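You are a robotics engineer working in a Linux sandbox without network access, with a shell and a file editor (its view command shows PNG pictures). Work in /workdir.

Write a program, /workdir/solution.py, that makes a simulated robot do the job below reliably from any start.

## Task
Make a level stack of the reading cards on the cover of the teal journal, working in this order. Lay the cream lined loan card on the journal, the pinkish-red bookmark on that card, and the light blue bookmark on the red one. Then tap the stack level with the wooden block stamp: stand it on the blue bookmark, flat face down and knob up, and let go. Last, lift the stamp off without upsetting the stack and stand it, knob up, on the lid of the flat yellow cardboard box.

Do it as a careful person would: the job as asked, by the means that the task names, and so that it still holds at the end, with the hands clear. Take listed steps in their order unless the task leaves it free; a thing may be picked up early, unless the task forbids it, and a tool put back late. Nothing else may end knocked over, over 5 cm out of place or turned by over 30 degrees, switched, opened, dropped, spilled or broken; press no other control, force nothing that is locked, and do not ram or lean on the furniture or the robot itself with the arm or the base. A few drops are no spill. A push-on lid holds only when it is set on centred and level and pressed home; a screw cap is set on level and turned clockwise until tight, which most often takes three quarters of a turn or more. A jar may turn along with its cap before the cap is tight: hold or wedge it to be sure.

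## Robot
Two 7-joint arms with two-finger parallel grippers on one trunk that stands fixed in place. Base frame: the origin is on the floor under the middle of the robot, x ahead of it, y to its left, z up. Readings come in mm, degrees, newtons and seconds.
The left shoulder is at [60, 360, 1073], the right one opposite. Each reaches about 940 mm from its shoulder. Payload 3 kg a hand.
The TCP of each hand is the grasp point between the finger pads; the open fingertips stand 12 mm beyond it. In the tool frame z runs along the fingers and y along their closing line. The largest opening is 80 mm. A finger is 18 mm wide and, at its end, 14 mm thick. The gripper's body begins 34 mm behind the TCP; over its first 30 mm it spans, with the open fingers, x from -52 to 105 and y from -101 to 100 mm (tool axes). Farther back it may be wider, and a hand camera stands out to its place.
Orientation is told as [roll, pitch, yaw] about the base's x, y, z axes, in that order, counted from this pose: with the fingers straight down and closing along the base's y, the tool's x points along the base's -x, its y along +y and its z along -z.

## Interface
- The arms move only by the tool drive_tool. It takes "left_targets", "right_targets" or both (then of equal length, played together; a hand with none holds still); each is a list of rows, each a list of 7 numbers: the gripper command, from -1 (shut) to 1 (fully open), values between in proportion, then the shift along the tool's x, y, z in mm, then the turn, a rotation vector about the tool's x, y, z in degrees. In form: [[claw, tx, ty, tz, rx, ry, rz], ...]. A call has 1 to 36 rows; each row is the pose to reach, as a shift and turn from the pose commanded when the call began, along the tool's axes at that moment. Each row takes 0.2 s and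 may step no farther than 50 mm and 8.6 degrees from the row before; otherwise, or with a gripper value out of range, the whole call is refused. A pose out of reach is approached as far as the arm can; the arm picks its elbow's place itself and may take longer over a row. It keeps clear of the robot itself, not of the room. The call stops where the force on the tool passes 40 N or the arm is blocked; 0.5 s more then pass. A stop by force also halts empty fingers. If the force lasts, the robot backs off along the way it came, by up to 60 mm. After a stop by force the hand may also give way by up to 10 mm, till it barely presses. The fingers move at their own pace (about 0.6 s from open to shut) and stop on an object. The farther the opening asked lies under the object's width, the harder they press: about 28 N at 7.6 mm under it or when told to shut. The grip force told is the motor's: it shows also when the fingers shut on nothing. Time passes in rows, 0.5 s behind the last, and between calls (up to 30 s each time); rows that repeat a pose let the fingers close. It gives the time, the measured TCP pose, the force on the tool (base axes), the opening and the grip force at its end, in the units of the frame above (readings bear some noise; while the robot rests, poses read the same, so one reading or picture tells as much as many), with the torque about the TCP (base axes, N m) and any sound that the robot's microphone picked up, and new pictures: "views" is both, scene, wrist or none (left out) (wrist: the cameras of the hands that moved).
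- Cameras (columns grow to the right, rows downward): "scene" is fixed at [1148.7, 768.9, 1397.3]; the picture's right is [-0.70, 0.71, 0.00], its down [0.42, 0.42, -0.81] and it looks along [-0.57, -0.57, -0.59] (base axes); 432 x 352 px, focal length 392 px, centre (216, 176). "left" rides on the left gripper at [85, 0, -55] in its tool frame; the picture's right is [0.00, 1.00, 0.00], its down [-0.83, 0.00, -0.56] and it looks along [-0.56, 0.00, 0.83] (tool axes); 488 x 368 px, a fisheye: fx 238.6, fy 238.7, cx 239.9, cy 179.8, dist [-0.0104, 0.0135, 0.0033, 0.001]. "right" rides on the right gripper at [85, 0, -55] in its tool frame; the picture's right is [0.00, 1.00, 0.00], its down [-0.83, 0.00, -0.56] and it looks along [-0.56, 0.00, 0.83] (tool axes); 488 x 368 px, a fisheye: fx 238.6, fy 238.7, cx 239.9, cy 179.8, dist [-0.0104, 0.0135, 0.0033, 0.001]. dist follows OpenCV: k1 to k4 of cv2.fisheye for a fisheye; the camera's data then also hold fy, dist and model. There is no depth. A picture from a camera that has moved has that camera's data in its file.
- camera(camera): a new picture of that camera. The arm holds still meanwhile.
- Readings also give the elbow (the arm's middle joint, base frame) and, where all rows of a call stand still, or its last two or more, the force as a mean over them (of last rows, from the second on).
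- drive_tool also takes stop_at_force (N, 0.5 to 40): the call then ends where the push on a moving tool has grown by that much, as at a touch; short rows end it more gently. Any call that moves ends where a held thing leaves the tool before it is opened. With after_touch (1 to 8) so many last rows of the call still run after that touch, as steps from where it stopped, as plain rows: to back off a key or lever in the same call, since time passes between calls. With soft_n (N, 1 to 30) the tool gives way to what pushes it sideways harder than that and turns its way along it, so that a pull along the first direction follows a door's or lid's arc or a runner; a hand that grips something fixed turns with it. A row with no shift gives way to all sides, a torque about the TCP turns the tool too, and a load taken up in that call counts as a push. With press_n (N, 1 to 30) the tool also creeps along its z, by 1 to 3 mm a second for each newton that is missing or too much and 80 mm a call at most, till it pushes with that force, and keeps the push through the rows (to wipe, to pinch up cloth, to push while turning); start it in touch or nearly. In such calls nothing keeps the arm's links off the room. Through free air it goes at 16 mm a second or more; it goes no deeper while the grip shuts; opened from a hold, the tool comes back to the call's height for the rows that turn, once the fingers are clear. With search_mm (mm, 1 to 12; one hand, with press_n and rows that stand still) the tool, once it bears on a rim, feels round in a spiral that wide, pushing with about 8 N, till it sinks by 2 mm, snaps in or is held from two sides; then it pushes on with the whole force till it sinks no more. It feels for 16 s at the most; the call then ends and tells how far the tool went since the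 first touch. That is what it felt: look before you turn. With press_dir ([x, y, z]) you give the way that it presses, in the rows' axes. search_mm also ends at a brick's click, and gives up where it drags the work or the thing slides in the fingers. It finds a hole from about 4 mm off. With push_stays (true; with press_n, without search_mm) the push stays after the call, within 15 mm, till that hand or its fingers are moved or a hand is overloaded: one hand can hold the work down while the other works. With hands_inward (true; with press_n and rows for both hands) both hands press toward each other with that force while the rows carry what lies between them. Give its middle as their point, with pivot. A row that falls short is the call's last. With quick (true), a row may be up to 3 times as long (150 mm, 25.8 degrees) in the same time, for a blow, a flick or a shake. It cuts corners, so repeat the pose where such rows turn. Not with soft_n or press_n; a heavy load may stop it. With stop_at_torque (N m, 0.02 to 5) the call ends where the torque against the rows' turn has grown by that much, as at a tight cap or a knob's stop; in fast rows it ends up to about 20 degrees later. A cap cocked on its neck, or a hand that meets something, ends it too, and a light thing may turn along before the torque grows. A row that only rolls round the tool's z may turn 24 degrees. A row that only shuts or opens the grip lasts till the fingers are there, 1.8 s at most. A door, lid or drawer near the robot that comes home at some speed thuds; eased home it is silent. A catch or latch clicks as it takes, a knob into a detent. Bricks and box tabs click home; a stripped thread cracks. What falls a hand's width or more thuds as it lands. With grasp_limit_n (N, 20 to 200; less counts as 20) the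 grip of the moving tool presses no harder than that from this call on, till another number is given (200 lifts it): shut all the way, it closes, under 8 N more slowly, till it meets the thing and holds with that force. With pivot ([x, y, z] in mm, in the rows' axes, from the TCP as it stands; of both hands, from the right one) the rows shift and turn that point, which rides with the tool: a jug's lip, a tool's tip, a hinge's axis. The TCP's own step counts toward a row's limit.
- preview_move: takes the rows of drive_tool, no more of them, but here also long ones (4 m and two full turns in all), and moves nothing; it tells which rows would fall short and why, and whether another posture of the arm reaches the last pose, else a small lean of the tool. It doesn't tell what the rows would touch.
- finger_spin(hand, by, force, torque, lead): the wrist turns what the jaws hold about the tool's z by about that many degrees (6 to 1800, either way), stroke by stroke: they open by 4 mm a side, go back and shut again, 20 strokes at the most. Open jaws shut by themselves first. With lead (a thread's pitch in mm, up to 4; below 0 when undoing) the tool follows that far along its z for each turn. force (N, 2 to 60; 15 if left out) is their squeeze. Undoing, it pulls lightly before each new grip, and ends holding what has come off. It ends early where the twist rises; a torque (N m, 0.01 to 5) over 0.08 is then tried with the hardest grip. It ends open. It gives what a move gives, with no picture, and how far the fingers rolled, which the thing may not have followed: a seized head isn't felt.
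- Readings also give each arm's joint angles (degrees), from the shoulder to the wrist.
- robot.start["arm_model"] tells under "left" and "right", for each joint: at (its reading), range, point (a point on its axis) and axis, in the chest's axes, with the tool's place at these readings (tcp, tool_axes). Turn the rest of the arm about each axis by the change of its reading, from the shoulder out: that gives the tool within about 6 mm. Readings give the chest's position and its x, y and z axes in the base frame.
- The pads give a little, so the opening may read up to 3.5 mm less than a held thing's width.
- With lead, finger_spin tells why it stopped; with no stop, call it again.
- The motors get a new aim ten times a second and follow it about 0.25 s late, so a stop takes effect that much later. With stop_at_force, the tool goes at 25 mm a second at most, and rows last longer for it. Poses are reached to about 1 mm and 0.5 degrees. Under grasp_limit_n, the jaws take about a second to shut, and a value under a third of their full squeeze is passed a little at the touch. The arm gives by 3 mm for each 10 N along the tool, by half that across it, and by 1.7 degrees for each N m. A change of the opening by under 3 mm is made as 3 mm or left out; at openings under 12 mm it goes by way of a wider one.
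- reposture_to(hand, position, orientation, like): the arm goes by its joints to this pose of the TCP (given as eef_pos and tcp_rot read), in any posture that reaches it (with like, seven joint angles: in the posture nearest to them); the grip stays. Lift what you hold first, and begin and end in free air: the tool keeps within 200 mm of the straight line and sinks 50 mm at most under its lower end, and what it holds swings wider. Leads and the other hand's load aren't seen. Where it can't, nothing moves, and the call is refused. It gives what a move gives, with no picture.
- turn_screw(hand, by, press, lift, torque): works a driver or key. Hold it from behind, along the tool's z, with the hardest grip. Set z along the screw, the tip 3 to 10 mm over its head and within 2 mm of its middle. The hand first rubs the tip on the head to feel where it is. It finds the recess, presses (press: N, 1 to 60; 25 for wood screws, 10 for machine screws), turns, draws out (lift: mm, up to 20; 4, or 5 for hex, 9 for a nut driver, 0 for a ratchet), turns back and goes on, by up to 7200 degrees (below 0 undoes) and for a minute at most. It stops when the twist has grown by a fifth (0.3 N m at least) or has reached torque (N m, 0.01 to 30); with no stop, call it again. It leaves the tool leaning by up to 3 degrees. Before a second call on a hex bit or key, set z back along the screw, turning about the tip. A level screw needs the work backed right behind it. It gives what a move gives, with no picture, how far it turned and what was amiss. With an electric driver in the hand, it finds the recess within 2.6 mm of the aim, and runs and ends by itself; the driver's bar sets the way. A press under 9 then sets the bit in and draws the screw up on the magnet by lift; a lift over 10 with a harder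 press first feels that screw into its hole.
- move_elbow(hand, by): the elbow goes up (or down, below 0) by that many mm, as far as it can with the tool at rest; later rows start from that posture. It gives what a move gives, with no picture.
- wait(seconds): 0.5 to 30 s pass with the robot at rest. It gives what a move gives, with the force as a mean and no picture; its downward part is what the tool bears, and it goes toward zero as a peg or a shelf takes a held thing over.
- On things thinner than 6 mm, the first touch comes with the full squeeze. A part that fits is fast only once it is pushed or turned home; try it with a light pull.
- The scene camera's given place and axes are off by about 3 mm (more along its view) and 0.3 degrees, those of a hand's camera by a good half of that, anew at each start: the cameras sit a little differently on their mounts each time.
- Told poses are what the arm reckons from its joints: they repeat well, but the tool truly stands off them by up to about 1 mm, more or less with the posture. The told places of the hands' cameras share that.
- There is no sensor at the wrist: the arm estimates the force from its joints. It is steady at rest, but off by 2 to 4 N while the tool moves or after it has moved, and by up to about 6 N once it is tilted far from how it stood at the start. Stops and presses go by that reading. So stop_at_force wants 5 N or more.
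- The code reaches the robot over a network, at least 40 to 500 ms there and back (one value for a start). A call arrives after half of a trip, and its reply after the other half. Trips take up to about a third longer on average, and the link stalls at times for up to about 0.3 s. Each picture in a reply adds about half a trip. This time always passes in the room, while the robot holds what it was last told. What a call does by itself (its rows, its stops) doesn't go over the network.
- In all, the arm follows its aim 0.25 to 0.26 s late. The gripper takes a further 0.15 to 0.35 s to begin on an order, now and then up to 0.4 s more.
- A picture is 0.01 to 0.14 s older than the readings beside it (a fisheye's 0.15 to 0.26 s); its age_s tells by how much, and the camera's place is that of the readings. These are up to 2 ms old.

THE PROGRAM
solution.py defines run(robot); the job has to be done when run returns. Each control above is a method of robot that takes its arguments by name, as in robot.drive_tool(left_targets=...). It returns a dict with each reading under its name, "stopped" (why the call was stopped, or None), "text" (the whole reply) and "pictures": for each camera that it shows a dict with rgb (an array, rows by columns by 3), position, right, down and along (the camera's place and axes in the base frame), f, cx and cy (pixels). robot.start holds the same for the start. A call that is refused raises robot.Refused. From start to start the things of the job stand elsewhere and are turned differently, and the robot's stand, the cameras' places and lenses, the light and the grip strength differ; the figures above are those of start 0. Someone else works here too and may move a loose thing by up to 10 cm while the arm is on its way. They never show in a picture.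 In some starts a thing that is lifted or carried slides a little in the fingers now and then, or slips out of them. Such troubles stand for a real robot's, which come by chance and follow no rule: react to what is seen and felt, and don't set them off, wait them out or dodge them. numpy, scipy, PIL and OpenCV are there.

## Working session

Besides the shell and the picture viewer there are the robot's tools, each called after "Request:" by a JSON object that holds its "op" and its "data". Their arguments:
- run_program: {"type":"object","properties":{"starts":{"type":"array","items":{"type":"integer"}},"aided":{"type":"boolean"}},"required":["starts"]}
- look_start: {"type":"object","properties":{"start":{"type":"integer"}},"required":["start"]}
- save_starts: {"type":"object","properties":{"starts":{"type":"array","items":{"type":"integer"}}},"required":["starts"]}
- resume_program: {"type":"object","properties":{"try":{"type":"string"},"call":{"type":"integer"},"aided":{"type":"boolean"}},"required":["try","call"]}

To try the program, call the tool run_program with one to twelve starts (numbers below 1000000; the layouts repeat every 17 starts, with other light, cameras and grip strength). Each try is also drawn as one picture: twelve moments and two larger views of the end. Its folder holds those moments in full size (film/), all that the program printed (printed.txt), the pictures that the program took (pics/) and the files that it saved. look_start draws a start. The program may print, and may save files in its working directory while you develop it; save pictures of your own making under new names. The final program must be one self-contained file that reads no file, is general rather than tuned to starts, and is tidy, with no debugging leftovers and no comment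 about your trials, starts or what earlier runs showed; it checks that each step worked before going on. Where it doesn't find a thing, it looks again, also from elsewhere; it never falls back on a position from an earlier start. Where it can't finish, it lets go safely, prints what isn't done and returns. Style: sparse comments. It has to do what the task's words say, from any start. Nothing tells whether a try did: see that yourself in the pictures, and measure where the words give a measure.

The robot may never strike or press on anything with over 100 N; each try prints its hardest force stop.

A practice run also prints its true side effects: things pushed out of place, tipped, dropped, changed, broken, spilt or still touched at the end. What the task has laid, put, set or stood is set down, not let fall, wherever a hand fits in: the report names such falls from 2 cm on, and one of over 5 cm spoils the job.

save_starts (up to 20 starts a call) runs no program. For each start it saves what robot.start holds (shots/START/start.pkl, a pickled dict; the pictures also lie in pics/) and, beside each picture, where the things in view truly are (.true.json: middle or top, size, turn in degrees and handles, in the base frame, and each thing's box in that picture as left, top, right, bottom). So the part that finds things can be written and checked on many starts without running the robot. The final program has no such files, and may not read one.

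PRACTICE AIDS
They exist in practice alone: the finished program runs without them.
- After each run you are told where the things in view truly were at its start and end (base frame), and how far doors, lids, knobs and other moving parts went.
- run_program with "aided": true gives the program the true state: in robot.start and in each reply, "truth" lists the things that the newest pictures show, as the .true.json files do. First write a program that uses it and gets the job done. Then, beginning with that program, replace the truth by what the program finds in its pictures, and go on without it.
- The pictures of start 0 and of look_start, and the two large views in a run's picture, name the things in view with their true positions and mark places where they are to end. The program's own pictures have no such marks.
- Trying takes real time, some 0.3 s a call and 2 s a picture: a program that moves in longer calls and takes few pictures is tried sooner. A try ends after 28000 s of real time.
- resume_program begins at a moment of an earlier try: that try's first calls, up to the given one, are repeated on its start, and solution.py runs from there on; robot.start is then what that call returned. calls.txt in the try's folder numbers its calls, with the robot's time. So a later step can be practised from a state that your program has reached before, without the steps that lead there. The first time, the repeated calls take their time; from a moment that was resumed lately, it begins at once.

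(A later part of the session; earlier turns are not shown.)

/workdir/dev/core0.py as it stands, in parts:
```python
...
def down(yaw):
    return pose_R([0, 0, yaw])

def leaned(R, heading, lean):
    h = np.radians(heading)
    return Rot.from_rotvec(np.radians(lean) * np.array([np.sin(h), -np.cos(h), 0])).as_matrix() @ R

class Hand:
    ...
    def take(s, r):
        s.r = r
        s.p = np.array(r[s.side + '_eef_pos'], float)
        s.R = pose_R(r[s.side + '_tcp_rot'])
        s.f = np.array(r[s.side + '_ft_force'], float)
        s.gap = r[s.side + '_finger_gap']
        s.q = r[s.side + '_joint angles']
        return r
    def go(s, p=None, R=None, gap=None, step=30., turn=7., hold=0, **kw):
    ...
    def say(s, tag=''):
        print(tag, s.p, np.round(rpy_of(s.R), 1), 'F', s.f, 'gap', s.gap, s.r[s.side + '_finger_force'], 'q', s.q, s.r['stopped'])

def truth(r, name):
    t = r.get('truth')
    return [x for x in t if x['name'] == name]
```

Request:
{"op": "run_program", "data": {"starts": [0], "aided": true}}

```text
start 0: the program ran to its end; ended at 100 s after 58 calls; force stops 0; side effects: none; picture: runs/004_start0/film.png
truly, at the start (base frame, mm): loan card middle [584.0, 507.0, 760.0], turned 117.0 degrees; hand-bound journal middle [674.0, 190.0, 769.0], turned -137.0 degrees; wooden bookmark middle [663.0, -33.0, 761.0], turned 132.0 degrees; wooden bookmark middle [623.0, -285.0, 761.0], turned -65.0 degrees; rubber stamp middle [871.0, 451.0, 796.0], turned 42.0 degrees; book plate box middle [787.0, -142.0, 771.0], turned 3.0 degrees; tag embosser lever middle [941.0, -147.0, 979.0], turned to -0.0 degrees (shut 0.0, open 70.0); press-on nail set middle [817.0, 343.0, 771.0], turned -84.0 degrees
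truly, at the end (base frame, mm): loan card middle [678.0, 187.0, 778.0], turned 133.0 degrees; hand-bound journal middle [674.0, 190.0, 769.0], turned -137.0 degrees; wooden bookmark middle [663.0, -33.0, 761.0], turned 132.0 degrees; wooden bookmark middle [623.0, -285.0, 761.0], turned -65.0 degrees; rubber stamp middle [871.0, 451.0, 796.0], turned 42.0 degrees; book plate box middle [787.0, -142.0, 771.0], turned 3.0 degrees; press-on nail set middle [817.0, 343.0, 771.0], turned -84.0 degrees; press-on nail set middle [862.0, 348.0, 771.0], turned -80.0 degrees; press-on nail set middle [907.0, 352.0, 771.0], turned -76.0 degrees; badge press ram middle [972.0, 108.0, 853.0], slid to -0.0 (shut -1.0, open 34.0); badge middle [864.0, -24.0, 763.0], turned -84.0 degrees; badge press die slide middle [965.0, 107.0, 787.0], slid to 0.0 (shut 0.0, open 65.0); badge press lever middle [950.0, 106.0, 1064.0], turned to -0.0 degrees (shut 0.0, open 70.0); badge middle [932.0, -17.0, 763.0], turned -75.0 degrees; tag embosser lever middle [941.0, -147.0, 979.0], turned to -0.0 degrees (shut 0.0, open 70.0); nail lamp 60 second button middle [974.0, 485.0, 852.0], slid to -0.0 (shut 0.0, open 3.0)
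truly, parts that move: tag embosser lever turns from 0 (shut) to 70 (open) degrees: -0 at the start, -0 to -0 on the way, -0 at the end; nail lamp 30 second button slides from 0 (shut) to 3 (open) mm: -0 at the start, -0 to -0 on the way, -0 at the end; nail lamp tray slides from 0 (shut) to 120 (open) mm: 0 at the start, 0 to 0 on the way, 0 at the end; nail lamp 60 second button slides from 0 (shut) to 3 (open) mm: -0 at the start, -0 to -0 on the way, -0 at the end; badge press ram slides from -1 (shut) to 34 (open) mm: -0 at the start, -0 to -0 on the way, -0 at the end; badge press die slide slides from 0 (shut) to 65 (open) mm: 0 at the start, 0 to 0 on the way, 0 at the end; badge press lever turns from 0 (shut) to 70 (open) degrees: -0 at the start, -0 to -0 on the way, -0 at the end
)] [([674.0, 190.0, 769.0], -137.0)]
lift [500.9 501.  775.8] [ 90.   -0.  -92.6] F [ 1.  -0.4 -3.9] gap 0.9 28.1 q [-23.0, 41.6, -8.1, 149.6, 147.7, 102.1, 88.8] None
   TRUE [([552.0, 499.0, 776.0], 177.0, 0, [776.0, 777.0])] [([674.0, 190.0, 769.0], -137.0)]
lift [540.9 499.1 845.7] [ 54.9   0.1 -93.2] F [-0.6 -0.8 -1.6] gap 0.9 28.0 q [-13.0, 14.4, -5.7, 143.6, 147.1, 35.8, 105.8] None
   TRUE [([583.0, 497.0, 817.0], 176.0, 35, [780.0, 854.0])] [([674.0, 190.0, 769.0], -137.0)]
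over [650.4 214.2 870.1] [  58.4   -0.3 -136.9] F [ 0.9 -0.2  0.2] gap 0.9 28.1 q [-2.6, 24.2, 12.5, 124.9, 119.9, 33.5, 118.8] None
   TRUE [([681.0, 183.0, 844.0], 133.0, 32, [810.0, 878.0])] [([674.0, 190.0, 769.0], -137.0)]
down [651.  215.2 839.7] [  58.4   -0.3 -136.9] F [ 1.4 -1.1  0. ] gap 0.9 27.8 q [-2.5, 28.5, 11.8, 123.3, 122.1, 34.9, 114.8] None
   TRUE [([681.0, 184.0, 813.0], 133.0, 32, [779.0, 847.0])] [([674.0, 190.0, 769.0], -137.0)]
open [651.  215.2 839.8] [  58.4   -0.3 -136.9] F [ 1.5 -1.3 -0.1] gap 14.1 0.0 q [-2.5, 28.5, 11.8, 123.3, 122.1, 34.9, 114.8] None
   TRUE [([680.0, 185.0, 809.0], 133.0, 29, [777.0, 841.0])] [([674.0, 190.0, 769.0], -137.0)]
open [651.  215.2 839.8] [  58.4   -0.3 -136.9] F [ 1.3 -1.3  0.1] gap 30.0 0.1 q [-2.5, 28.5, 11.8, 123.3, 122.1, 34.9, 114.8] None
   TRUE [([679.0, 186.0, 805.0], 133.0, 26, [777.0, 833.0])] [([674.0, 190.0, 769.0], -137.0)]
open [651.  215.2 839.8] [  58.4   -0.3 -136.9] F [ 1.3 -1.1  0.1] gap 54.9 0.1 q [-2.5, 28.5, 11.8, 123.3, 122.1, 34.9, 114.8] None
   TRUE [([677.0, 188.0, 800.0], 133.0, 20, [777.0, 822.0])] [([674.0, 190.0, 769.0], -137.0)]
open [651.  215.2 839.8] [  58.4   -0.3 -136.9] F [ 1.6 -1.2  0.1] gap 80.0 0.0 q [-2.5, 28.5, 11.8, 123.3, 122.1, 34.9, 114.8] None
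   TRUE [([675.0, 190.0, 794.0], 133.0, 14, [777.0, 810.0])] [([674.0, 190.0, 769.0], -137.0)]
[638.45028145 228.2102889  787.51963134] [632.05710086 234.97825265 779.5       ]
steep [652.4 213.2 825.6] [ 4.460e+01  1.000e-01 -1.372e+02] F [ 1.  -1.2 -1.4] gap 80.0 0.0 q [-23.9, 38.5, 40.7, 116.4, 107.4, 5.9, 119.5] None
   TRUE [([677.0, 187.0, 787.0], 133.0, 9, [777.0, 797.0])] [([674.0, 190.0, 769.0], -137.0)]
back [634.8 231.3 825.4] [  44.7    0.2 -137.2] F [ 1.  -2.4 -0.9] gap 80.0 0.1 q [-37.3, 44.1, 52.9, 117.2, 114.4, -0.8, 104.4] None
   TRUE [([678.0, 187.0, 778.0], 133.0, 0, [777.0, 778.0])] [([674.0, 190.0, 769.0], -137.0)]
   TRUE [([678.0, 187.0, 778.0], 133.0, 0, [777.0, 778.0])] [([674.0, 190.0, 769.0], -137.0)]
```

```bash
cd /workdir; cut -c1-175 runs/004_start0/printed.txt
```

```text
touch [584.6 506.5 773.1] [ 0.  0. 27.] F [ 0.3 -1.5  2.1] gap 80.0 0.1 q [-11.3, 30.8, -3.8, 126.5, 5.0, 22.8, 7.9] stopped in row 8 (left hand): the force on the tool change
turn [615.  511.1 773. ] [-0.1  0.  94.9] F [-1.7  1.4 13.6] gap 80.0 0.0 q [3.2, 35.8, -17.0, 119.3, 21.5, 27.7, 64.9] None
   TRUE [([614.0, 504.0, 760.0], 177.0, 0, [760.0, 761.0])] [([674.0, 190.0, 769.0], -137.0)]
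touch [613.4 505.6 772.5] [  0.    0.  178.3] F [ 0.  -0.8 -0.2] gap 80.0 0.0 q [52.3, 79.2, -72.5, 114.1, 86.9, 69.8, 118.7] stopped in row 8 (left hand): the force on the to
turn [613.5 505.9 772.5] [  0.    0.  178.3] F [-5.  -1.  11.7] gap 79.8 0.0 q [52.1, 79.1, -72.4, 114.0, 86.8, 69.6, 118.7] None
   TRUE [([614.0, 504.0, 760.0], 177.0, 0, [760.0, 761.0])] [([674.0, 190.0, 769.0], -137.0)]
touch [613.9 504.9 772.5] [  0.    0.  178.3] F [-0.4 -1.6 -0.3] gap 80.0 0.0 q [53.8, 84.2, -75.4, 114.1, 90.6, 74.3, 118.7] stopped in row 7 (left hand): the force on the to
turn [614.  505.2 772.4] [  0.    0.  178.3] F [-6.2 -2.4 10.9] gap 79.6 0.1 q [53.6, 84.0, -75.2, 114.0, 90.4, 74.0, 118.7] None
   TRUE [([614.0, 504.0, 760.0], 177.0, 0, [760.0, 761.0])] [([674.0, 190.0, 769.0], -137.0)]
touch [614.5 504.2 772.5] [  0.    0.  178.3] F [ 1.3  0.9 -0.9] gap 80.0 0.1 q [53.5, 83.0, -74.7, 114.0, 89.8, 73.3, 118.8] stopped in row 4 (left hand): the force on the to
turn [614.7 504.1 772.4] [  0.    0.  178.4] F [-1.  -1.2 11.9] gap 79.6 0.1 q [53.4, 82.9, -74.6, 113.9, 89.6, 73.1, 118.9] None
   TRUE [([614.0, 504.0, 760.0], 177.0, 0, [760.0, 761.0])] [([674.0, 190.0, 769.0], -137.0)]
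touch [614.8 503.6 773.6] [0.000e+00 1.000e-01 1.783e+02] F [-0.7  0.8  0.8] gap 0.0 21.8 q [52.7, 79.8, -73.0, 114.1, 87.3, 70.4, 118.9] stopped in row 6 (left hand): the for
slid [544.  496.8 773.2] [0.000e+00 1.000e-01 1.783e+02] F [4.2 1.4 4.6] gap 0.0 21.7 q [60.0, 75.5, -72.2, 127.9, 89.2, 67.1, 112.9] None
   TRUE [([552.0, 499.0, 760.0], 177.0, 0, [760.0, 761.0])] [([674.0, 190.0, 769.0], -137.0)]
pre [535.8 498.4 835.1] [   0.     0.2 -176. ] F [-0.1 -1.  -0.1] gap 30.0 0.0 q [65.5, 83.1, -83.7, 131.3, 89.0, 80.6, 118.7] None
pre [431.1 504.3 859.7] [ 90.   -0.  -92.6] F [ 0.5 -0.9 -2.2] gap 30.0 0.0 q [5.5, 28.1, -38.9, 167.5, 147.3, 107.7, 99.2] None
pre [440.3 505.2 760.7] [ 90.   -0.  -92.6] F [ 0.4 -1.9 -0.9] gap 30.0 0.1 q [-16.5, 47.9, -17.9, 154.3, 146.2, 114.5, 89.9] None
in [500.9 500.7 761.5] [ 90.   -0.  -92.6] F [-1.2 -1.  -0.4] gap 30.0 0.1 q [-22.9, 44.7, -8.0, 147.9, 147.9, 103.4, 88.3] None
shut [500.8 500.7 761.4] [ 90.   -0.  -92.6] F [-1.  -1.1 -0.4] gap 0.9 28.2 q [-22.9, 44.7, -8.0, 147.9, 147.9, 103.4, 88.3] None
   TRUE [([552.0, 499.0, 762.0], 177.0, 0, [761.0, 762.0])] [([674.0, 190.0, 769.0], -137.0)]
lift [500.9 501.  775.8] [ 90.   -0.  -92.6] F [ 1.  -0.4 -3.9] gap 0.9 28.1 q [-23.0, 41.6, -8.1, 149.6, 147.7, 102.1, 88.8] None
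   TRUE [([552.0, 499.0, 776.0], 177.0, 0, [776.0, 777.0])] [([674.0, 190.0, 769.0], -137.0)]
lift [540.9 499.1 845.7] [ 54.9   0.1 -93.2] F [-0.6 -0.8 -1.6] gap 0.9 28.0 q [-13.0, 14.4, -5.7, 143.6, 147.1, 35.8, 105.8] None
   TRUE [([583.0, 497.0, 817.0], 176.0, 35, [780.0, 854.0])] [([674.0, 190.0, 769.0], -137.0)]
over [650.4 214.2 870.1] [  58.4   -0.3 -136.9] F [ 0.9 -0.2  0.2] gap 0.9 28.1 q [-2.6, 24.2, 12.5, 124.9, 119.9, 33.5, 118.8] None
   TRUE [([681.0, 183.0, 844.0], 133.0, 32, [810.0, 878.0])] [([674.0, 190.0, 769.0], -137.0)]
down [651.  215.2 839.7] [  58.4   -0.3 -136.9] F [ 1.4 -1.1  0. ] gap 0.9 27.8 q [-2.5, 28.5, 11.8, 123.3, 122.1, 34.9, 114.8] None
   TRUE [([681.0, 184.0, 813.0], 133.0, 32, [779.0, 847.0])] [([674.0, 190.0, 769.0], -137.0)]
open [651.  215.2 839.8] [  58.4   -0.3 -136.9] F [ 1.5 -1.3 -0.1] gap 14.1 0.0 q [-2.5, 28.5, 11.8, 123.3, 122.1, 34.9, 114.8] None
   TRUE [([680.0, 185.0, 809.0], 133.0, 29, [777.0, 841.0])] [([674.0, 190.0, 769.0], -137.0)]
open [651.  215.2 839.8] [  58.4   -0.3 -136.9] F [ 1.3 -1.3  0.1] gap 30.0 0.1 q [-2.5, 28.5, 11.8, 123.3, 122.1, 34.9, 114.8] None
   TRUE [([679.0, 186.0, 805.0], 133.0, 26, [777.0, 833.0])] [([674.0, 190.0, 769.0], -137.0)]
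open [651.  215.2 839.8] [  58.4   -0.3 -136.9] F [ 1.3 -1.1  0.1] gap 54.9 0.1 q [-2.5, 28.5, 11.8, 123.3, 122.1, 34.9, 114.8] None
   TRUE [([677.0, 188.0, 800.0], 133.0, 20, [777.0, 822.0])] [([674.0, 190.0, 769.0], -137.0)]
open [651.  215.2 839.8] [  58.4   -0.3 -136.9] F [ 1.6 -1.2  0.1] gap 80.0 0.0 q [-2.5, 28.5, 11.8, 123.3, 122.1, 34.9, 114.8] None
   TRUE [([675.0, 190.0, 794.0], 133.0, 14, [777.0, 810.0])] [([674.0, 190.0, 769.0], -137.0)]
[638.45028145 228.2102889  787.51963134] [632.05710086 234.97825265 779.5       ]
steep [652.4 213.2 825.6] [ 4.460e+01  1.000e-01 -1.372e+02] F [ 1.  -1.2 -1.4] gap 80.0 0.0 q [-23.9, 38.5, 40.7, 116.4, 107.4, 5.9, 119.5] None
   TRUE [([677.0, 187.0, 787.0], 133.0, 9, [777.0, 797.0])] [([674.0, 190.0, 769.0], -137.0)]
back [634.8 231.3 825.4] [  44.7    0.2 -137.2] F [ 1.  -2.4 -0.9] gap 80.0 0.1 q [-37.3, 44.1, 52.9, 117.2, 114.4, -0.8, 104.4] None
   TRUE [([678.0, 187.0, 778.0], 133.0, 0, [777.0, 778.0])] [([674.0, 190.0, 769.0], -137.0)]
   TRUE [([678.0, 187.0, 778.0], 133.0, 0, [777.0, 778.0])] [([674.0, 190.0, 769.0], -137.0)]
```

```bash
cd /workdir; ls . dev runs; cat > dev/sheet.py <<'E'
import sys
from PIL import Image
out,cols,sc=sys.argv[1],int(sys.argv[2]),float(sys.argv[3]); fs=sys.argv[4:]
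ims=[Image.open(f).convert('RGB') for f in fs]
w=int(max(i.width for i in ims)*sc); h=int(max(i.height for i in ims)*sc)
S=Image.new('RGB',(w*cols,h*((len(ims)+cols-1)//cols)))
for k,i in enumerate(ims): S.paste(i.resize((int(i.width*sc),int(i.height*sc)),Image.LANCZOS),(w*(k%cols),h*(k//cols)))
S.save(out)
E
ls runs/004_start0/pics/*_left.png | tr '\n' ' '; cd runs/004_start0/pics; L=($(ls *_left.png)); python3 ../../../dev/sheet.py ../../../dev/o.png 3 0.85 ${L[1]} ${L[2]} ${L[4]} ${L[6]} ${L[8]} ${L[9]}
```

```text
.:
dev
pics
runs
shots
solution.py
start0

dev:
core0.py
e1.py
m0.png
m12.png
m15.png
m3.png
m6.png
m9.png
mont.py
o.png
o.py
tab.py

runs:
002_start0
003_start0
004_start0
runs/004_start0/pics/000_left.png runs/004_start0/pics/035_left.png runs/004_start0/pics/039_left.png runs/004_start0/pics/040_left.png runs/004_start0/pics/041_left.png runs/004_start0/pics/045_left.png runs/004_start0/pics/048_left.png runs/004_start0/pics/050_left.png runs/004_start0/pics/060_left.png runs/004_start0/pics/062_left.png 
```

View /workdir/dev/o.png

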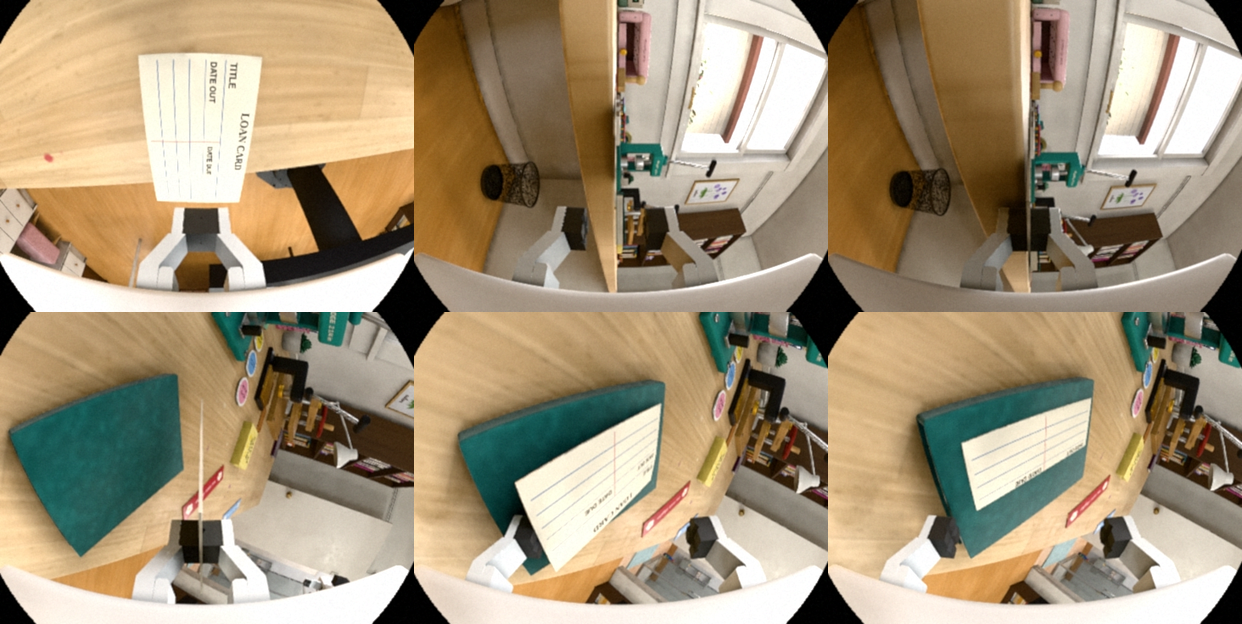

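```bash
cd /workdir; cat > dev/e1.py <<'E'

def show(robot, name, cam='scene'):
    r = robot.camera(camera=cam)
    t = truth(r, name)
    print('   TRUE', [(t['centre'], t['yaw'], t['tilt'], t['foot_top_z']) for t in t], [(t['centre'], t['yaw']) for t in truth(r, 'hand-bound journal')])
    return t[0] if t else None
def unit(a): return np.array([np.cos(np.radians(a)), np.sin(np.radians(a)), 0])
def wrap(a, m=180): return (a + m / 2) % m - m / 2

def run(robot):
    L = Hand(robot, 'left'); Rr = Hand(robot, 'right')
    Rr.go([400, -450, 1050])
    L.take(robot.reposture_to(hand='left', position=[600, 250, 980], orientation=[0, 0, 0], like=[6, 0, 8, 130, 2, 45, 12])); L.say('rep')
    # card slide on the journal
    L.go([678, 187, 800], down(-47), gap=0, hold=2)
    L.go([678, 187, 780], step=3, stop_at_force=5); L.say('touch')
    L.go(L.p + [-10, 10, 0], step=3, press_n=4); L.say('slid'); L.go(L.p + [0, 0, 15]); show(robot, 'loan card', 'left')
    L.go(L.p - [0, 0, 25], step=3, stop_at_force=5)
    L.go(L.p + [6, -7, 0], step=3, press_n=4); L.say('slid'); L.go(L.p + [0, 0, 15]); show(robot, 'loan card', 'left')
    L.go(R=down(43), gap=80, hold=2)
    L.go(L.p - [0, 0, 25], step=3, stop_at_force=5)
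    L.go(hold=2, press_n=12)
    L.go(R=down(28), turn=3, press_n=12); L.say('turned'); L.go(L.p + [0, 0, 15]); show(robot, 'loan card', 'left')
    L.go(L.p + [0, 0, 80])
    # red
    L.go([663, -33, 880], down(-48), gap=60, views='wrist'); L.say('above')
    L.go([663, -33, 782], hold=1, views='wrist')
    L.go([663, -33, 765], step=3, stop_at_force=5); L.say('touch')
    L.go(L.p + [0, 0, 0.7], hold=2); L.say('eased')
    L.go(gap=0, hold=3, views='wrist'); L.say('shut')
    L.go(L.p + [0, 0, 40], step=10, views='wrist'); L.say('lift'); show(robot, 'wooden bookmark', 'left')
    L.go([674, 190, 815], down(-47), views='wrist'); L.say('over')
    L.go([674, 190, 780], step=3, stop_at_force=5); L.say('touch')
    L.go(L.p + [0, 0, 0.5], gap=50, hold=4); L.say('open')
    L.go(L.p + [0, 0, 90], step=10, views='wrist'); show(robot, 'wooden bookmark', 'left')
    # stamp
    for p, y in (([700, 440, 1000], 0), ([800, 451, 950], 0), ([810, 451, 870], 0), ([820, 451, 870], 42), ([820, 451, 870], -48)):
        L.go(p, down(y), gap=80, hold=2, views='wrist'); L.say('look')
    R = leaned(down(0), 0, 25)
    L.go([871, 451, 820] - 60 * R[:, 2], R, hold=2, views='wrist'); L.say('pre')
    L.go([871, 451, 820], step=10, hold=2, views='wrist'); L.say('at')
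    L.go(gap=0, hold=3, views='wrist'); L.say('shut'); show(robot, 'rubber stamp')
    L.go(L.p + [0, 0, 50], step=10, views='wrist'); L.say('lift'); show(robot, 'rubber stamp')
    R = Rot.from_euler('z', -20, degrees=True).as_matrix() @ R
    L.go([674, 190, 870], R, step=20, views='both'); L.say('over'); show(robot, 'rubber stamp')
    L.go([674, 190, 830], step=3, stop_at_force=5); L.say('touch'); show(robot, 'rubber stamp')
    L.go(gap=70, hold=4); L.say('open'); show(robot, 'rubber stamp')
    L.go(L.p - 80 * L.R[:, 2], step=10, views='both'); show(robot, 'rubber stamp')
E
cat dev/core0.py dev/e1.py > solution.py
```

```text
(no output)
```

Request:
{"op": "resume_program", "data": {"try": "004_start0", "call": 58, "aided": true}}

```text
start 0: the program ran to its end; ended at 200 s after 49 calls; force stops 0; side effects: none; picture: runs/005_start0/film.png
truly, at the start (base frame, mm): loan card middle [584.0, 507.0, 760.0], turned 117.0 degrees; hand-bound journal middle [674.0, 190.0, 769.0], turned -137.0 degrees; wooden bookmark middle [663.0, -33.0, 761.0], turned 132.0 degrees; wooden bookmark middle [623.0, -285.0, 761.0], turned -65.0 degrees; rubber stamp middle [871.0, 451.0, 796.0], turned 42.0 degrees; book plate box middle [787.0, -142.0, 771.0], turned 3.0 degrees; tag embosser lever middle [941.0, -147.0, 979.0], turned to -0.0 degrees (shut 0.0, open 70.0); press-on nail set middle [817.0, 343.0, 771.0], turned -84.0 degrees
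truly, at the end (base frame, mm): loan card middle [676.0, 191.0, 778.0], turned 119.0 degrees; hand-bound journal middle [674.0, 190.0, 769.0], turned -138.0 degrees; wooden bookmark middle [674.0, 191.0, 780.0], turned 133.0 degrees; wooden bookmark middle [623.0, -285.0, 761.0], turned -65.0 degrees; rubber stamp middle [674.0, 191.0, 818.0], turned 23.0 degrees; book plate box middle [787.0, -142.0, 771.0], turned 3.0 degrees; press-on nail set middle [817.0, 343.0, 771.0], turned -84.0 degrees; press-on nail set middle [862.0, 348.0, 771.0], turned -80.0 degrees; press-on nail set middle [907.0, 352.0, 771.0], turned -76.0 degrees; badge press ram middle [972.0, 108.0, 853.0], slid to -0.0 (shut -1.0, open 34.0); badge middle [864.0, -24.0, 763.0], turned -84.0 degrees; badge press lever middle [950.0, 106.0, 1064.0], turned to -0.0 degrees (shut 0.0, open 70.0); badge press die slide middle [965.0, 107.0, 787.0], slid to 0.0 (shut 0.0, open 65.0); badge middle [932.0, -17.0, 763.0], turned -75.0 degrees; nail lamp 60 second button middle [974.0, 485.0, 852.0], slid to -0.0 (shut 0.0, open 3.0); badge middle [999.0, -10.0, 763.0], turned -66.0 degrees
truly, parts that move: tag embosser lever turns from 0 (shut) to 70 (open) degrees: -0 at the start, -0 to -0 on the way, -0 at the end; nail lamp 30 second button slides from 0 (shut) to 3 (open) mm: -0 at the start, -0 to -0 on the way, -0 at the end; nail lamp tray slides from 0 (shut) to 120 (open) mm: 0 at the start, 0 to 0 on the way, 0 at the end; nail lamp 60 second button slides from 0 (shut) to 3 (open) mm: -0 at the start, -0 to -0 on the way, -0 at the end; badge press ram slides from -1 (shut) to 34 (open) mm: -0 at the start, -0 to -0 on the way, -0 at the end; badge press die slide slides from 0 (shut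) to 65 (open) mm: 0 at the start, 0 to 0 on the way, 0 at the end; badge press lever turns from 0 (shut) to 70 (open) degrees: -0 at the start, -0 to -0 on the way, -0 at the end; tag embosser ram slides from -1 (shut) to 30 (open) mm: -0 at the start, -0 to -0 on the way, -0 at the end
tool got
open [674.4 190.1 791.5] [  0.   -0.1 -47. ] F [ 2.1 -1.8  0.2] gap 50.0 0.1 q [6.1, 39.4, 9.6, 106.2, -10.4, 35.1, -25.0] None
   TRUE [([674.0, 191.0, 780.0], 133.0, 0, [778.0, 781.0]), ([623.0, -285.0, 761.0], -65.0, 0, [760.0, 763.0])] [([674.0, 190.0, 769.0], -138.0)]
look [701.7 439.6 999.8] [ 0.   0.  -0.4] F [ 0.6  1.  -1.2] gap 80.0 0.0 q [-6.7, 20.7, -0.5, 101.2, 0.2, 58.1, -7.6] None
look [799.8 451.1 949.6] [ 0.  -0.1  0. ] F [ 0.4  0.1 -1.3] gap 80.0 0.1 q [-6.7, 42.7, -0.5, 73.0, 0.4, 64.1, -7.2] None
look [809.6 451.1 870.4] [-0.   0.1  0.1] F [-0.5  1.4 -1.4] gap 80.0 0.1 q [-6.6, 50.8, -0.4, 70.8, 0.4, 58.4, -7.1] None
look [820.3 450.7 869.8] [-0.2  0.1 42.2] F [ 1.3  0.2 -0.4] gap 80.0 0.0 q [-2.1, 53.7, -7.4, 66.1, 7.1, 60.5, 32.2] None
look [819.9 451.7 870.4] [  0.1   0.3 -48. ] F [ 0.8 -0.8 -2.2] gap 80.0 0.1 q [-11.6, 53.7, 7.4, 66.1, -7.1, 60.7, -51.6] None
pre [845.4 451.  873.8] [ -0.1 -25.   -0.2] F [-1.6 -1.3 -2.9] gap 80.0 0.1 q [-7.9, 47.2, 1.5, 86.0, 5.5, 22.1, -12.0] None
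at [871.4 450.1 820.4] [ -0.1 -25.   -0.3] F [ 1.1 -1.   0.4] gap 80.0 0.0 q [-7.4, 57.9, 1.3, 74.8, 5.1, 22.6, -11.5] None
shut [871.4 450.2 820.4] [ -0.1 -25.   -0.3] F [ 1.9 -1.1  0. ] gap 24.5 28.4 q [-7.4, 57.9, 1.3, 74.8, 5.1, 22.6, -11.5] None
   TRUE [([871.0, 451.0, 797.0], 42.0, 1, [760.0, 833.0])] [([674.0, 190.0, 769.0], -138.0)]
lift [871.1 450.5 869.9] [ -0.1 -24.9  -0.3] F [-0.1 -1.7 -3.7] gap 24.5 28.2 q [-7.3, 52.3, 1.1, 77.0, 5.0, 26.0, -11.1] None
   TRUE [([871.0, 451.0, 846.0], 42.0, 1, [810.0, 883.0])] [([674.0, 190.0, 769.0], -138.0)]
over [675.4 189.4 869.9] [ -0.2 -25.1 -19.8] F [ 0.6 -1.5 -1.8] gap 24.3 28.2 q [10.2, 26.8, 5.3, 124.8, 1.5, 3.5, -6.9] None
   TRUE [([675.0, 190.0, 846.0], 23.0, 1, [810.0, 883.0])] [([674.0, 190.0, 769.0], -138.0)]
touch [674.7 189.8 841.8] [ -0.1 -25.2 -19.8] F [-0.8 -0.6  0.4] gap 24.3 27.4 q [10.6, 30.6, 4.8, 124.2, 1.3, 0.3, -6.8] stopped in row 12 (left hand): the force on the tool changed by as much as was asked; the commanded pose now lies on the row's line, as far along as the tool got
   TRUE [([674.0, 190.0, 818.0], 23.0, 1, [781.0, 855.0])] [([674.0, 190.0, 769.0], -138.0)]
open [674.7 189.8 841.8] [ -0.1 -25.1 -19.8] F [-1.3 -0.5  0.1] gap 69.7 0.1 q [10.6, 30.6, 4.8, 124.2, 1.3, 0.3, -6.8] None
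   TRUE [([674.0, 191.0, 818.0], 23.0, 0, [781.0, 854.0])] [([674.0, 190.0, 769.0], -138.0)]
   TRUE [([674.0, 191.0, 818.0], 23.0, 0, [781.0, 854.0])] [([674.0, 190.0, 769.0], -138.0)]
```

```bash
cd /workdir; head -26 runs/005_start0/printed.txt | cut -c1-150; cd runs/005_start0/pics; L=($(ls *_left.png)); echo ${L[@]}; n=${#L[@]}; python3 ../../../dev/sheet.py ../../../dev/o.png 3 0.9 ${L[$((n-15))]} ${L[$((n-13))]} ${L[$((n-11))]} ${L[$((n-10))]} ${L[$((n-8))]} ${L[$((n-7))]} ${L[$((n-6))]} ${L[$((n-3))]} ${L[$((n-1))]}
```

```text
rep [600.5 250.7 979.6] [0.1 0.  0. ] F [-1.1 -2.6 -1.2] gap 80.0 0.1 q [1.3, 7.0, 10.3, 124.2, -1.8, 49.0, 12.7] None
touch [678.1 186.2 790.6] [  0.    0.  -47.1] F [ 0.7 -0.3 -0.9] gap 0.0 21.7 q [5.2, 40.3, 10.9, 104.9, -12.1, 35.8, -23.7] stopped in row 6 (left ha
slid [668.2 195.6 790.6] [  0.   -0.1 -47.1] F [-2.9 -1.8  6. ] gap 0.0 21.8 q [4.3, 38.8, 10.9, 107.9, -12.1, 34.3, -24.2] None
   TRUE [([669.0, 196.0, 778.0], 133.0, 0, [777.0, 778.0])] [([674.0, 190.0, 769.0], -137.0)]
slid [674.3 189.7 790.4] [  0.    0.  -47.1] F [-1.   1.4  1.8] gap 0.0 22.2 q [4.9, 39.8, 10.9, 106.1, -12.1, 35.3, -23.9] None
   TRUE [([674.0, 192.0, 778.0], 133.0, 0, [777.0, 778.0])] [([674.0, 190.0, 769.0], -137.0)]
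turned [675.5 188.5 790.3] [-0.1 -0.4 28.9] F [-1.3 -0.9 13.7] gap 80.0 0.0 q [18.8, 39.3, -3.3, 106.1, 3.3, 34.4, 42.4] None
   TRUE [([676.0, 191.0, 778.0], 119.0, 0, [777.0, 778.0])] [([674.0, 190.0, 769.0], -138.0)]
above [663.  -33.8 881. ] [ -0.1   0.2 -48.2] F [ 0.8  1.8 -1.9] gap 60.0 0.1 q [23.4, 43.4, 12.5, 83.6, -10.5, 54.3, -9.4] None
touch [663.3 -32.7 771.9] [ -0.1   0.1 -47.9] F [ 0.1 -0.1  1.8] gap 60.0 0.0 q [24.6, 54.3, 10.7, 81.4, -12.1, 45.5, -8.5] stopped in row 6 (left han
eased [663.4 -32.7 773.2] [ -0.1   0.1 -47.9] F [ 0.4 -1.   1.3] gap 60.0 0.0 q [24.6, 54.2, 10.7, 81.4, -12.1, 45.6, -8.5] None
shut [663.4 -32.8 773.2] [ -0.1   0.1 -47.9] F [ 0.6 -0.7  1.3] gap 35.0 27.7 q [24.6, 54.2, 10.7, 81.4, -12.1, 45.6, -8.5] None
lift [663.2 -33.  813.2] [ -0.1   0.1 -47.9] F [ 0.4 -1.5 -2.7] gap 35.0 28.1 q [24.1, 49.7, 11.3, 83.1, -11.5, 48.4, -8.7] None
   TRUE [([663.0, -33.0, 801.0], 132.0, 0, [800.0, 803.0]), ([623.0, -285.0, 761.0], -65.0, 0, [760.0, 763.0])] [([674.0, 190.0, 769.0], -138.0)]
over [674.4 189.7 813.8] [ -0.1  -0.2 -47. ] F [ 0.8 -2.5 -2.6] gap 35.0 27.6 q [5.6, 36.8, 10.2, 106.9, -9.8, 37.0, -25.4] None
touch [674.3 190.1 791.5] [ -0.1  -0.1 -47. ] F [ 2.2 -1.7  0.1] gap 35.0 27.7 q [6.1, 39.4, 9.6, 106.2, -10.4, 35.1, -25.0] stopped in row 10 (left h
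open [674.4 190.1 791.5] [  0.   -0.1 -47. ] F [ 2.1 -1.8  0.2] gap 50.0 0.1 q [6.1, 39.4, 9.6, 106.2, -10.4, 35.1, -25.0] None
   TRUE [([674.0, 191.0, 780.0], 133.0, 0, [778.0, 781.0]), ([623.0, -285.0, 761.0], -65.0, 0, [760.0, 763.0])] [([674.0, 190.0, 769.0], -138.0)]
look [701.7 439.6 999.8] [ 0.   0.  -0.4] F [ 0.6  1.  -1.2] gap 80.0 0.0 q [-6.7, 20.7, -0.5, 101.2, 0.2, 58.1, -7.6] None
look [799.8 451.1 949.6] [ 0.  -0.1  0. ] F [ 0.4  0.1 -1.3] gap 80.0 0.1 q [-6.7, 42.7, -0.5, 73.0, 0.4, 64.1, -7.2] None
look [809.6 451.1 870.4] [-0.   0.1  0.1] F [-0.5  1.4 -1.4] gap 80.0 0.1 q [-6.6, 50.8, -0.4, 70.8, 0.4, 58.4, -7.1] None
look [820.3 450.7 869.8] [-0.2  0.1 42.2] F [ 1.3  0.2 -0.4] gap 80.0 0.0 q [-2.1, 53.7, -7.4, 66.1, 7.1, 60.5, 32.2] None
look [819.9 451.7 870.4] [  0.1   0.3 -48. ] F [ 0.8 -0.8 -2.2] gap 80.0 0.1 q [-11.6, 53.7, 7.4, 66.1, -7.1, 60.7, -51.6] None
pre [845.4 451.  873.8] [ -0.1 -25.   -0.2] F [-1.6 -1.3 -2.9] gap 80.0 0.1 q [-7.9, 47.2, 1.5, 86.0, 5.5, 22.1, -12.0] None
at [871.4 450.1 820.4] [ -0.1 -25.   -0.3] F [ 1.1 -1.   0.4] gap 80.0 0.0 q [-7.4, 57.9, 1.3, 74.8, 5.1, 22.6, -11.5] None
shut [871.4 450.2 820.4] [ -0.1 -25.   -0.3] F [ 1.9 -1.1  0. ] gap 24.5 28.4 q [-7.4, 57.9, 1.3, 74.8, 5.1, 22.6, -11.5] None
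085_left.png 090_left.png 097_left.png 100_left.png 101_left.png 105_left.png 106_left.png 107_left.png 108_left.png 112_left.png 114_left.png 115_left.png 116_left.png 117_left.png 119_left.png 120_left.png 121_left.png 123_left.png 124_left.png 126_left.png 128_left.png 134_left.png
```

View /workdir/dev/o.png

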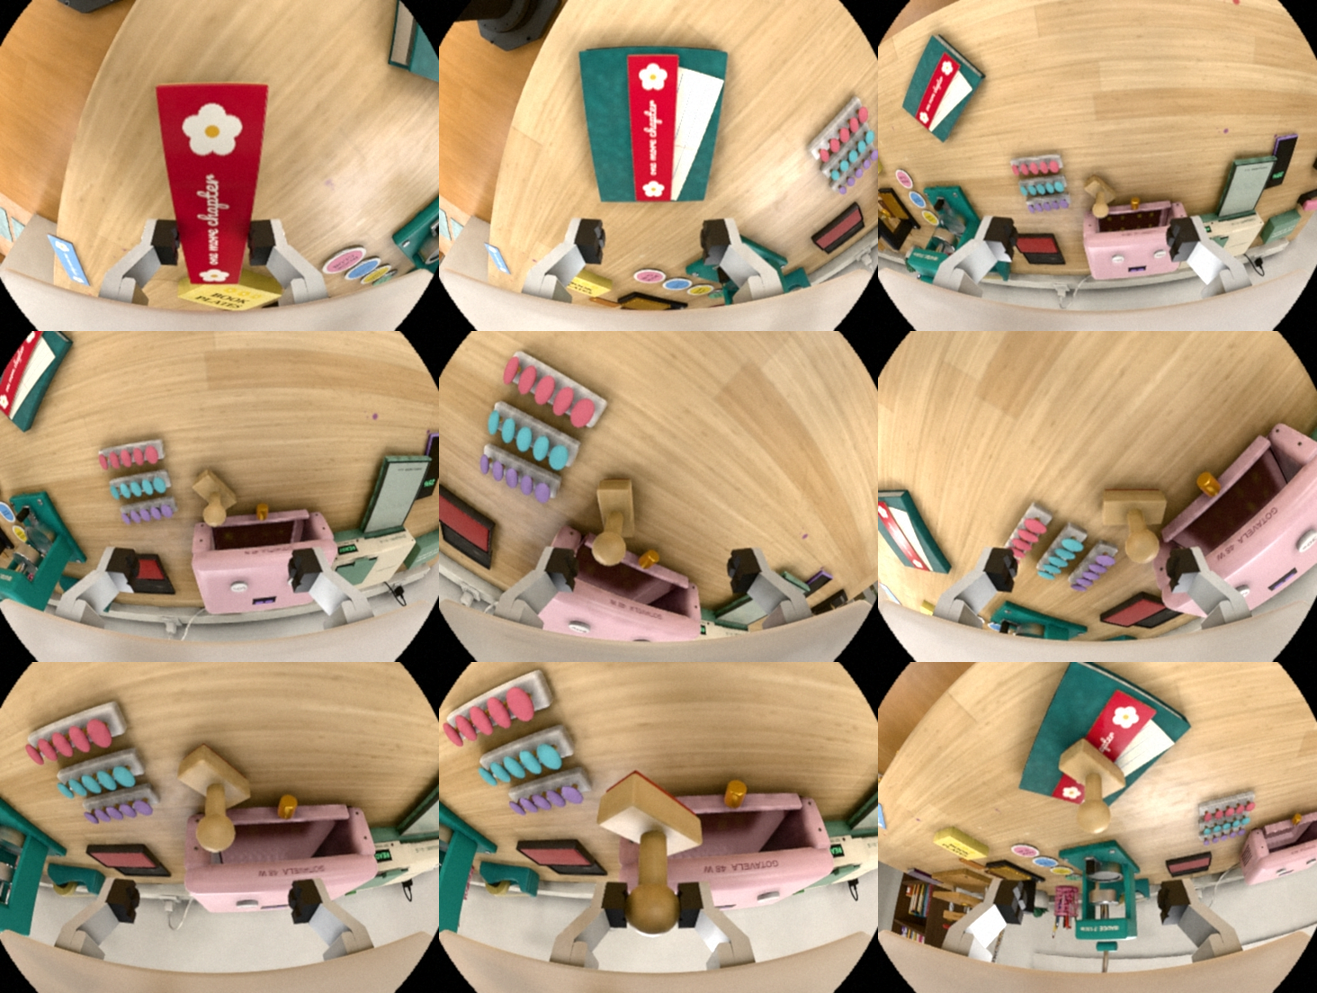

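```bash
cd /workdir
cat > dev/kin.py <<'E'
import numpy as np
from scipy.spatial.transform import Rotation as Rot
class Kin:
    def __init__(self, start, side):
        m = start['arm_model'][side]
        base, axes = np.array(start['chest position']), np.array(start['chest axes'])
        self.at, (self.low, self.high) = np.array(m['at']), np.array(m['range']).T
        self.points = base + np.array(m['point']) @ axes
        self.axes = np.array(m['axis']) @ axes
        self.axes /= np.linalg.norm(self.axes, axis=1, keepdims=True)
        self.tcp = base + np.array(m['tcp']) @ axes
        self.frame = Rot.from_matrix((np.array(m['tool_axes']) @ axes).T).as_matrix()
        self.K = np.array([np.cross(np.eye(3), a) for a in self.axes])
    def forward(self, q):
        a = np.radians(q - self.at)[..., None, None]
        turns = np.eye(3) + np.sin(a) * self.K + (1 - np.cos(a)) * (self.K @ self.K)
        R, t = np.tile(np.eye(3), (len(q), 1, 1)), np.zeros((len(q), 3))
        points, axes = [], []
        for i in range(7):
            points.append(R @ self.points[i] + t)
            axes.append(R @ self.axes[i])
            R = R @ turns[:, i]
            t = points[-1] - R @ self.points[i]
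        return R @ self.tcp + t, R @ self.frame, np.stack(points, 1), np.stack(axes, 1)
    def solve(self, p, R, seed, rounds=25, damp=0.02):
        q = np.array(np.broadcast_to(seed, (len(p), 7)), float)
        for i in range(rounds + 1):
            tcp, frame, points, axes = self.forward(q)
            err = np.hstack([(p - tcp) / 300, Rot.from_matrix(R @ frame.transpose(0, 2, 1)).as_rotvec()])
            miss = np.linalg.norm(err, axis=1) * 300
            if i == rounds or miss.max() < 0.3:
                return q, miss, points
            J = np.concatenate([np.cross(axes, tcp[:, None] - points) / 300, axes], 2)
            dq = np.degrees(J @ np.linalg.solve(J.transpose(0, 2, 1) @ J + damp ** 2 * np.eye(6), err[..., None]))[..., 0]
            q = np.clip(q + dq / np.maximum(1, np.abs(dq).max(1, keepdims=True) / 20), self.low, self.high)
E
cat > dev/k1.py <<'E'
import sys,pickle,time; sys.path.insert(0,'dev')
from core0 import *; from kin import *
np.set_printoptions(precision=0,suppress=True,linewidth=150)
s=pickle.load(open('shots/0/start.pkl','rb')); K=Kin(s,'left')
q=K.at[None]
def track(q,p0,R0_,p1,R1,n=20):
    w=Rot.from_matrix(R0_.T@R1).as_rotvec()
    for t in np.linspace(0,1,n+1)[1:]:
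        q,m,pts=K.solve((np.array(p0)*(1-t)+np.array(p1)*t)[None],(R0_@Rot.from_rotvec(w*t).as_matrix())[None],q,5)
    return q,m
seq=[([500.6,247,1049],down(0),None),([584,507,850],down(27),[-10.2,20.1,-5.2,128.5,3.9,31.5,8.5]),([584,507,773],down(27),[-11.2,30.8,-4,126.7,5.5,22.6,7.3]),([594,507,773],down(95),[3.7,33.4,-17.1,123.9,22,25.6,64.1])]
for a,b in zip(seq,seq[1:]):
    q,m=track(q,a[0],a[1],b[0],b[1]); print(q,m,b[2])
q=np.array([[-22.9,44.7,-8,147.9,147.9,103.4,88.3]]); print(K.forward(q)[0])
seq=[([501,501,761],leaned(down(-93),-3,90),None),([541,499,846],leaned(down(-93),-3,55),[-13,14.4,-5.7,143.6,147.1,35.8,105.8]),([650,214,870],leaned(down(-137),-47,58),[-2.6,24.2,12.5,124.9,119.9,33.5,118.8])]
for a,b in zip(seq,seq[1:]):
    q,m=track(q,a[0],a[1],b[0],b[1]); print(q,m,b[2])
rng=np.random.default_rng(0)
for p,h,ln in (([440,500,760],0,90),([440,350,760],0,90),([600,200,840],0,58),([640,250,840],-80,58),([620,140,840],70,58)):
  for fl in(-90,90):
    N=400; seeds=rng.uniform(K.low,K.high,(N,7)); seeds[:,0]=rng.uniform(-90,90,N);seeds[:,1]=rng.uniform(-30,80,N);seeds[:,2]=rng.uniform(-90,90,N)
    t=time.time(); q,m,pts=K.solve(np.tile(p,(N,1)),np.tile(leaned(down(h+fl),h,ln),(N,1,1)),seeds,40)
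    mar=np.minimum(q-K.low,K.high-q).min(1); ok=(m<1)&(pts[:,3,2]>1050)
    print(p,h,fl,ok.sum(),round(time.time()-t,2))
    for sg in(1,-1):
        o=np.where(ok&(q[:,4]*sg>0))[0]
        if len(o):
            i=o[np.argmax(mar[o])]; print('    ',q[i],round(mar[i]),'elbow',pts[i,3],'wrist',pts[i,4])
E
python3 dev/k1.py
```

```text
[[-10.  20.  -5. 129.   4.  31.   9.]] [0.] [-10.2, 20.1, -5.2, 128.5, 3.9, 31.5, 8.5]
[[-11.  31.  -4. 127.   5.  23.   8.]] [0.] [-11.2, 30.8, -4, 126.7, 5.5, 22.6, 7.3]
[[  3.  33. -17. 124.  22.  25.  65.]] [0.] [3.7, 33.4, -17.1, 123.9, 22, 25.6, 64.1]
[[501. 501. 761.]]
[[-12.  14.  -7. 144. 147.  36. 106.]] [0.] [-13, 14.4, -5.7, 143.6, 147.1, 35.8, 105.8]
[[  1.  24.   9. 125. 120.  34. 119.]] [3.] [-2.6, 24.2, 12.5, 124.9, 119.9, 33.5, 118.8]
[440, 500, 760] 0 -90 72 0.13
     [-103.   65.   37.  149.  112.   64.   55.] 25 elbow [  38.  677. 1149.] wrist [233. 550. 832.]
[440, 500, 760] 0 90 196 0.11
     [-108.   69.   39.  149.  110.   59. -127.] 25 elbow [  11.  678. 1130.] wrist [233. 552. 831.]
     [  52.   80.  -33.  154. -141.  109.  -33.] 19 elbow [ 295.  134. 1063.] wrist [233. 426. 808.]
[440, 350, 760] 0 -90 136 0.12
     [-77.  70.  30. 156. 126.  88.  40.] 18 elbow [ 170.  665. 1115.] wrist [233. 417. 817.]
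     [  29.   50.  -10.  160. -156.  115.  109.] 8 elbow [ 325.  232. 1214.] wrist [233. 322. 843.]
[440, 350, 760] 0 90 218 0.11
     [ -93.   80.   33.  154.  119.   74. -147.] 19 elbow [  87.  685. 1062.] wrist [233. 424. 808.]
     [  94.   77.  -33.  154. -118.   73.  -36.] 20 elbow [  82.   34. 1079.] wrist [233. 279. 812.]
[600, 200, 840] 0 -90 110 0.11
     [ 106.   88.  -68.  130.  157.   28. -155.] 7 elbow [  45.   35. 1052.] wrist [404. 120. 918.]
     [ -23.   28.   40.  135. -150.   43.   58.] 14 elbow [ 270.  393. 1321.] wrist [ 464.  246. 1013.]
[600, 200, 840] 0 90 97 0.11
     [-76. -83. 112. 130. 159.  26.  18.] 5 elbow [  57.   34. 1079.] wrist [410. 116. 927.]
     [ -25.   29.   41.  135. -150.   44. -122.] 14 elbow [ 270.  397. 1320.] wrist [ 464.  247. 1013.]
[640, 250, 840] -80 -90 55 0.12
     [ 115.  -67. -116.  124.    2.   24. -191.] 18 elbow [ 257.  604. 1165.] wrist [526. 399. 963.]
     [ -67.   72.   66.  123.   -9.   24. -183.] 26 elbow [ 250.  617. 1141.] wrist [523. 405. 953.]
[640, 250, 840] -80 90 218 0.11
     [ 26.  36. -30. 117.  90.  73. -55.] 57 elbow [ 299.  292. 1285.] wrist [ 566.  377. 1011.]
     [ 114.  -70. -115.  124.   -4.   24.   -6.] 29 elbow [ 253.  611. 1151.] wrist [524. 403. 958.]
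[620, 140, 840] 70 -90 152 0.12
     [-92. -67. 119. 106.   0.  53.  19.] 32 elbow [ 143.   56. 1160.] wrist [487.  18. 974.]
     [ 37.  40.  -2. 102. -57.  73.  52.] 59 elbow [ 275.  201. 1261.] wrist [ 521.   28. 1008.]
[620, 140, 840] 70 90 160 0.12
     [ -92.  -67.  119.  106.    1.   53. -162.] 32 elbow [ 142.   56. 1158.] wrist [487.  17. 973.]
     [  37.   40.   -1.  102.  -58.   74. -128.] 59 elbow [ 275.  202. 1261.] wrist [ 521.   28. 1008.]
```

```bash
cd /workdir; cat > dev/e1.py <<'E'
import pickle
def run(robot):
    L = Hand(robot, 'left'); Q = Hand(robot, 'right')
    out = [robot.start]
    for p in ([520, 200, 1090], [640, 540, 1050], [690, 340, 1050], [690, 140, 1050]):
        d = [h.R.T @ (np.array(p) * [1, s, 1] - h.p) for h, s in ((L, 1), (Q, -1))]
        n = int(max(np.linalg.norm(x) for x in d) / 40) + 1
        rows = [[[1, *map(float, x * min(k, n) / n), 0, 0, 0] for k in range(1, n + 2)] for x in d]
        r = robot.drive_tool(left_targets=rows[0], right_targets=rows[1], views='wrist')
        L.take(r); Q.take(r); out.append(dict(r))
        if r['stopped']: print(r['stopped'])
    pickle.dump([dict(o) for o in out], open('survey.pkl', 'wb'))
E
cat dev/core0.py dev/e1.py > solution.py
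```

```text
(no output)
```

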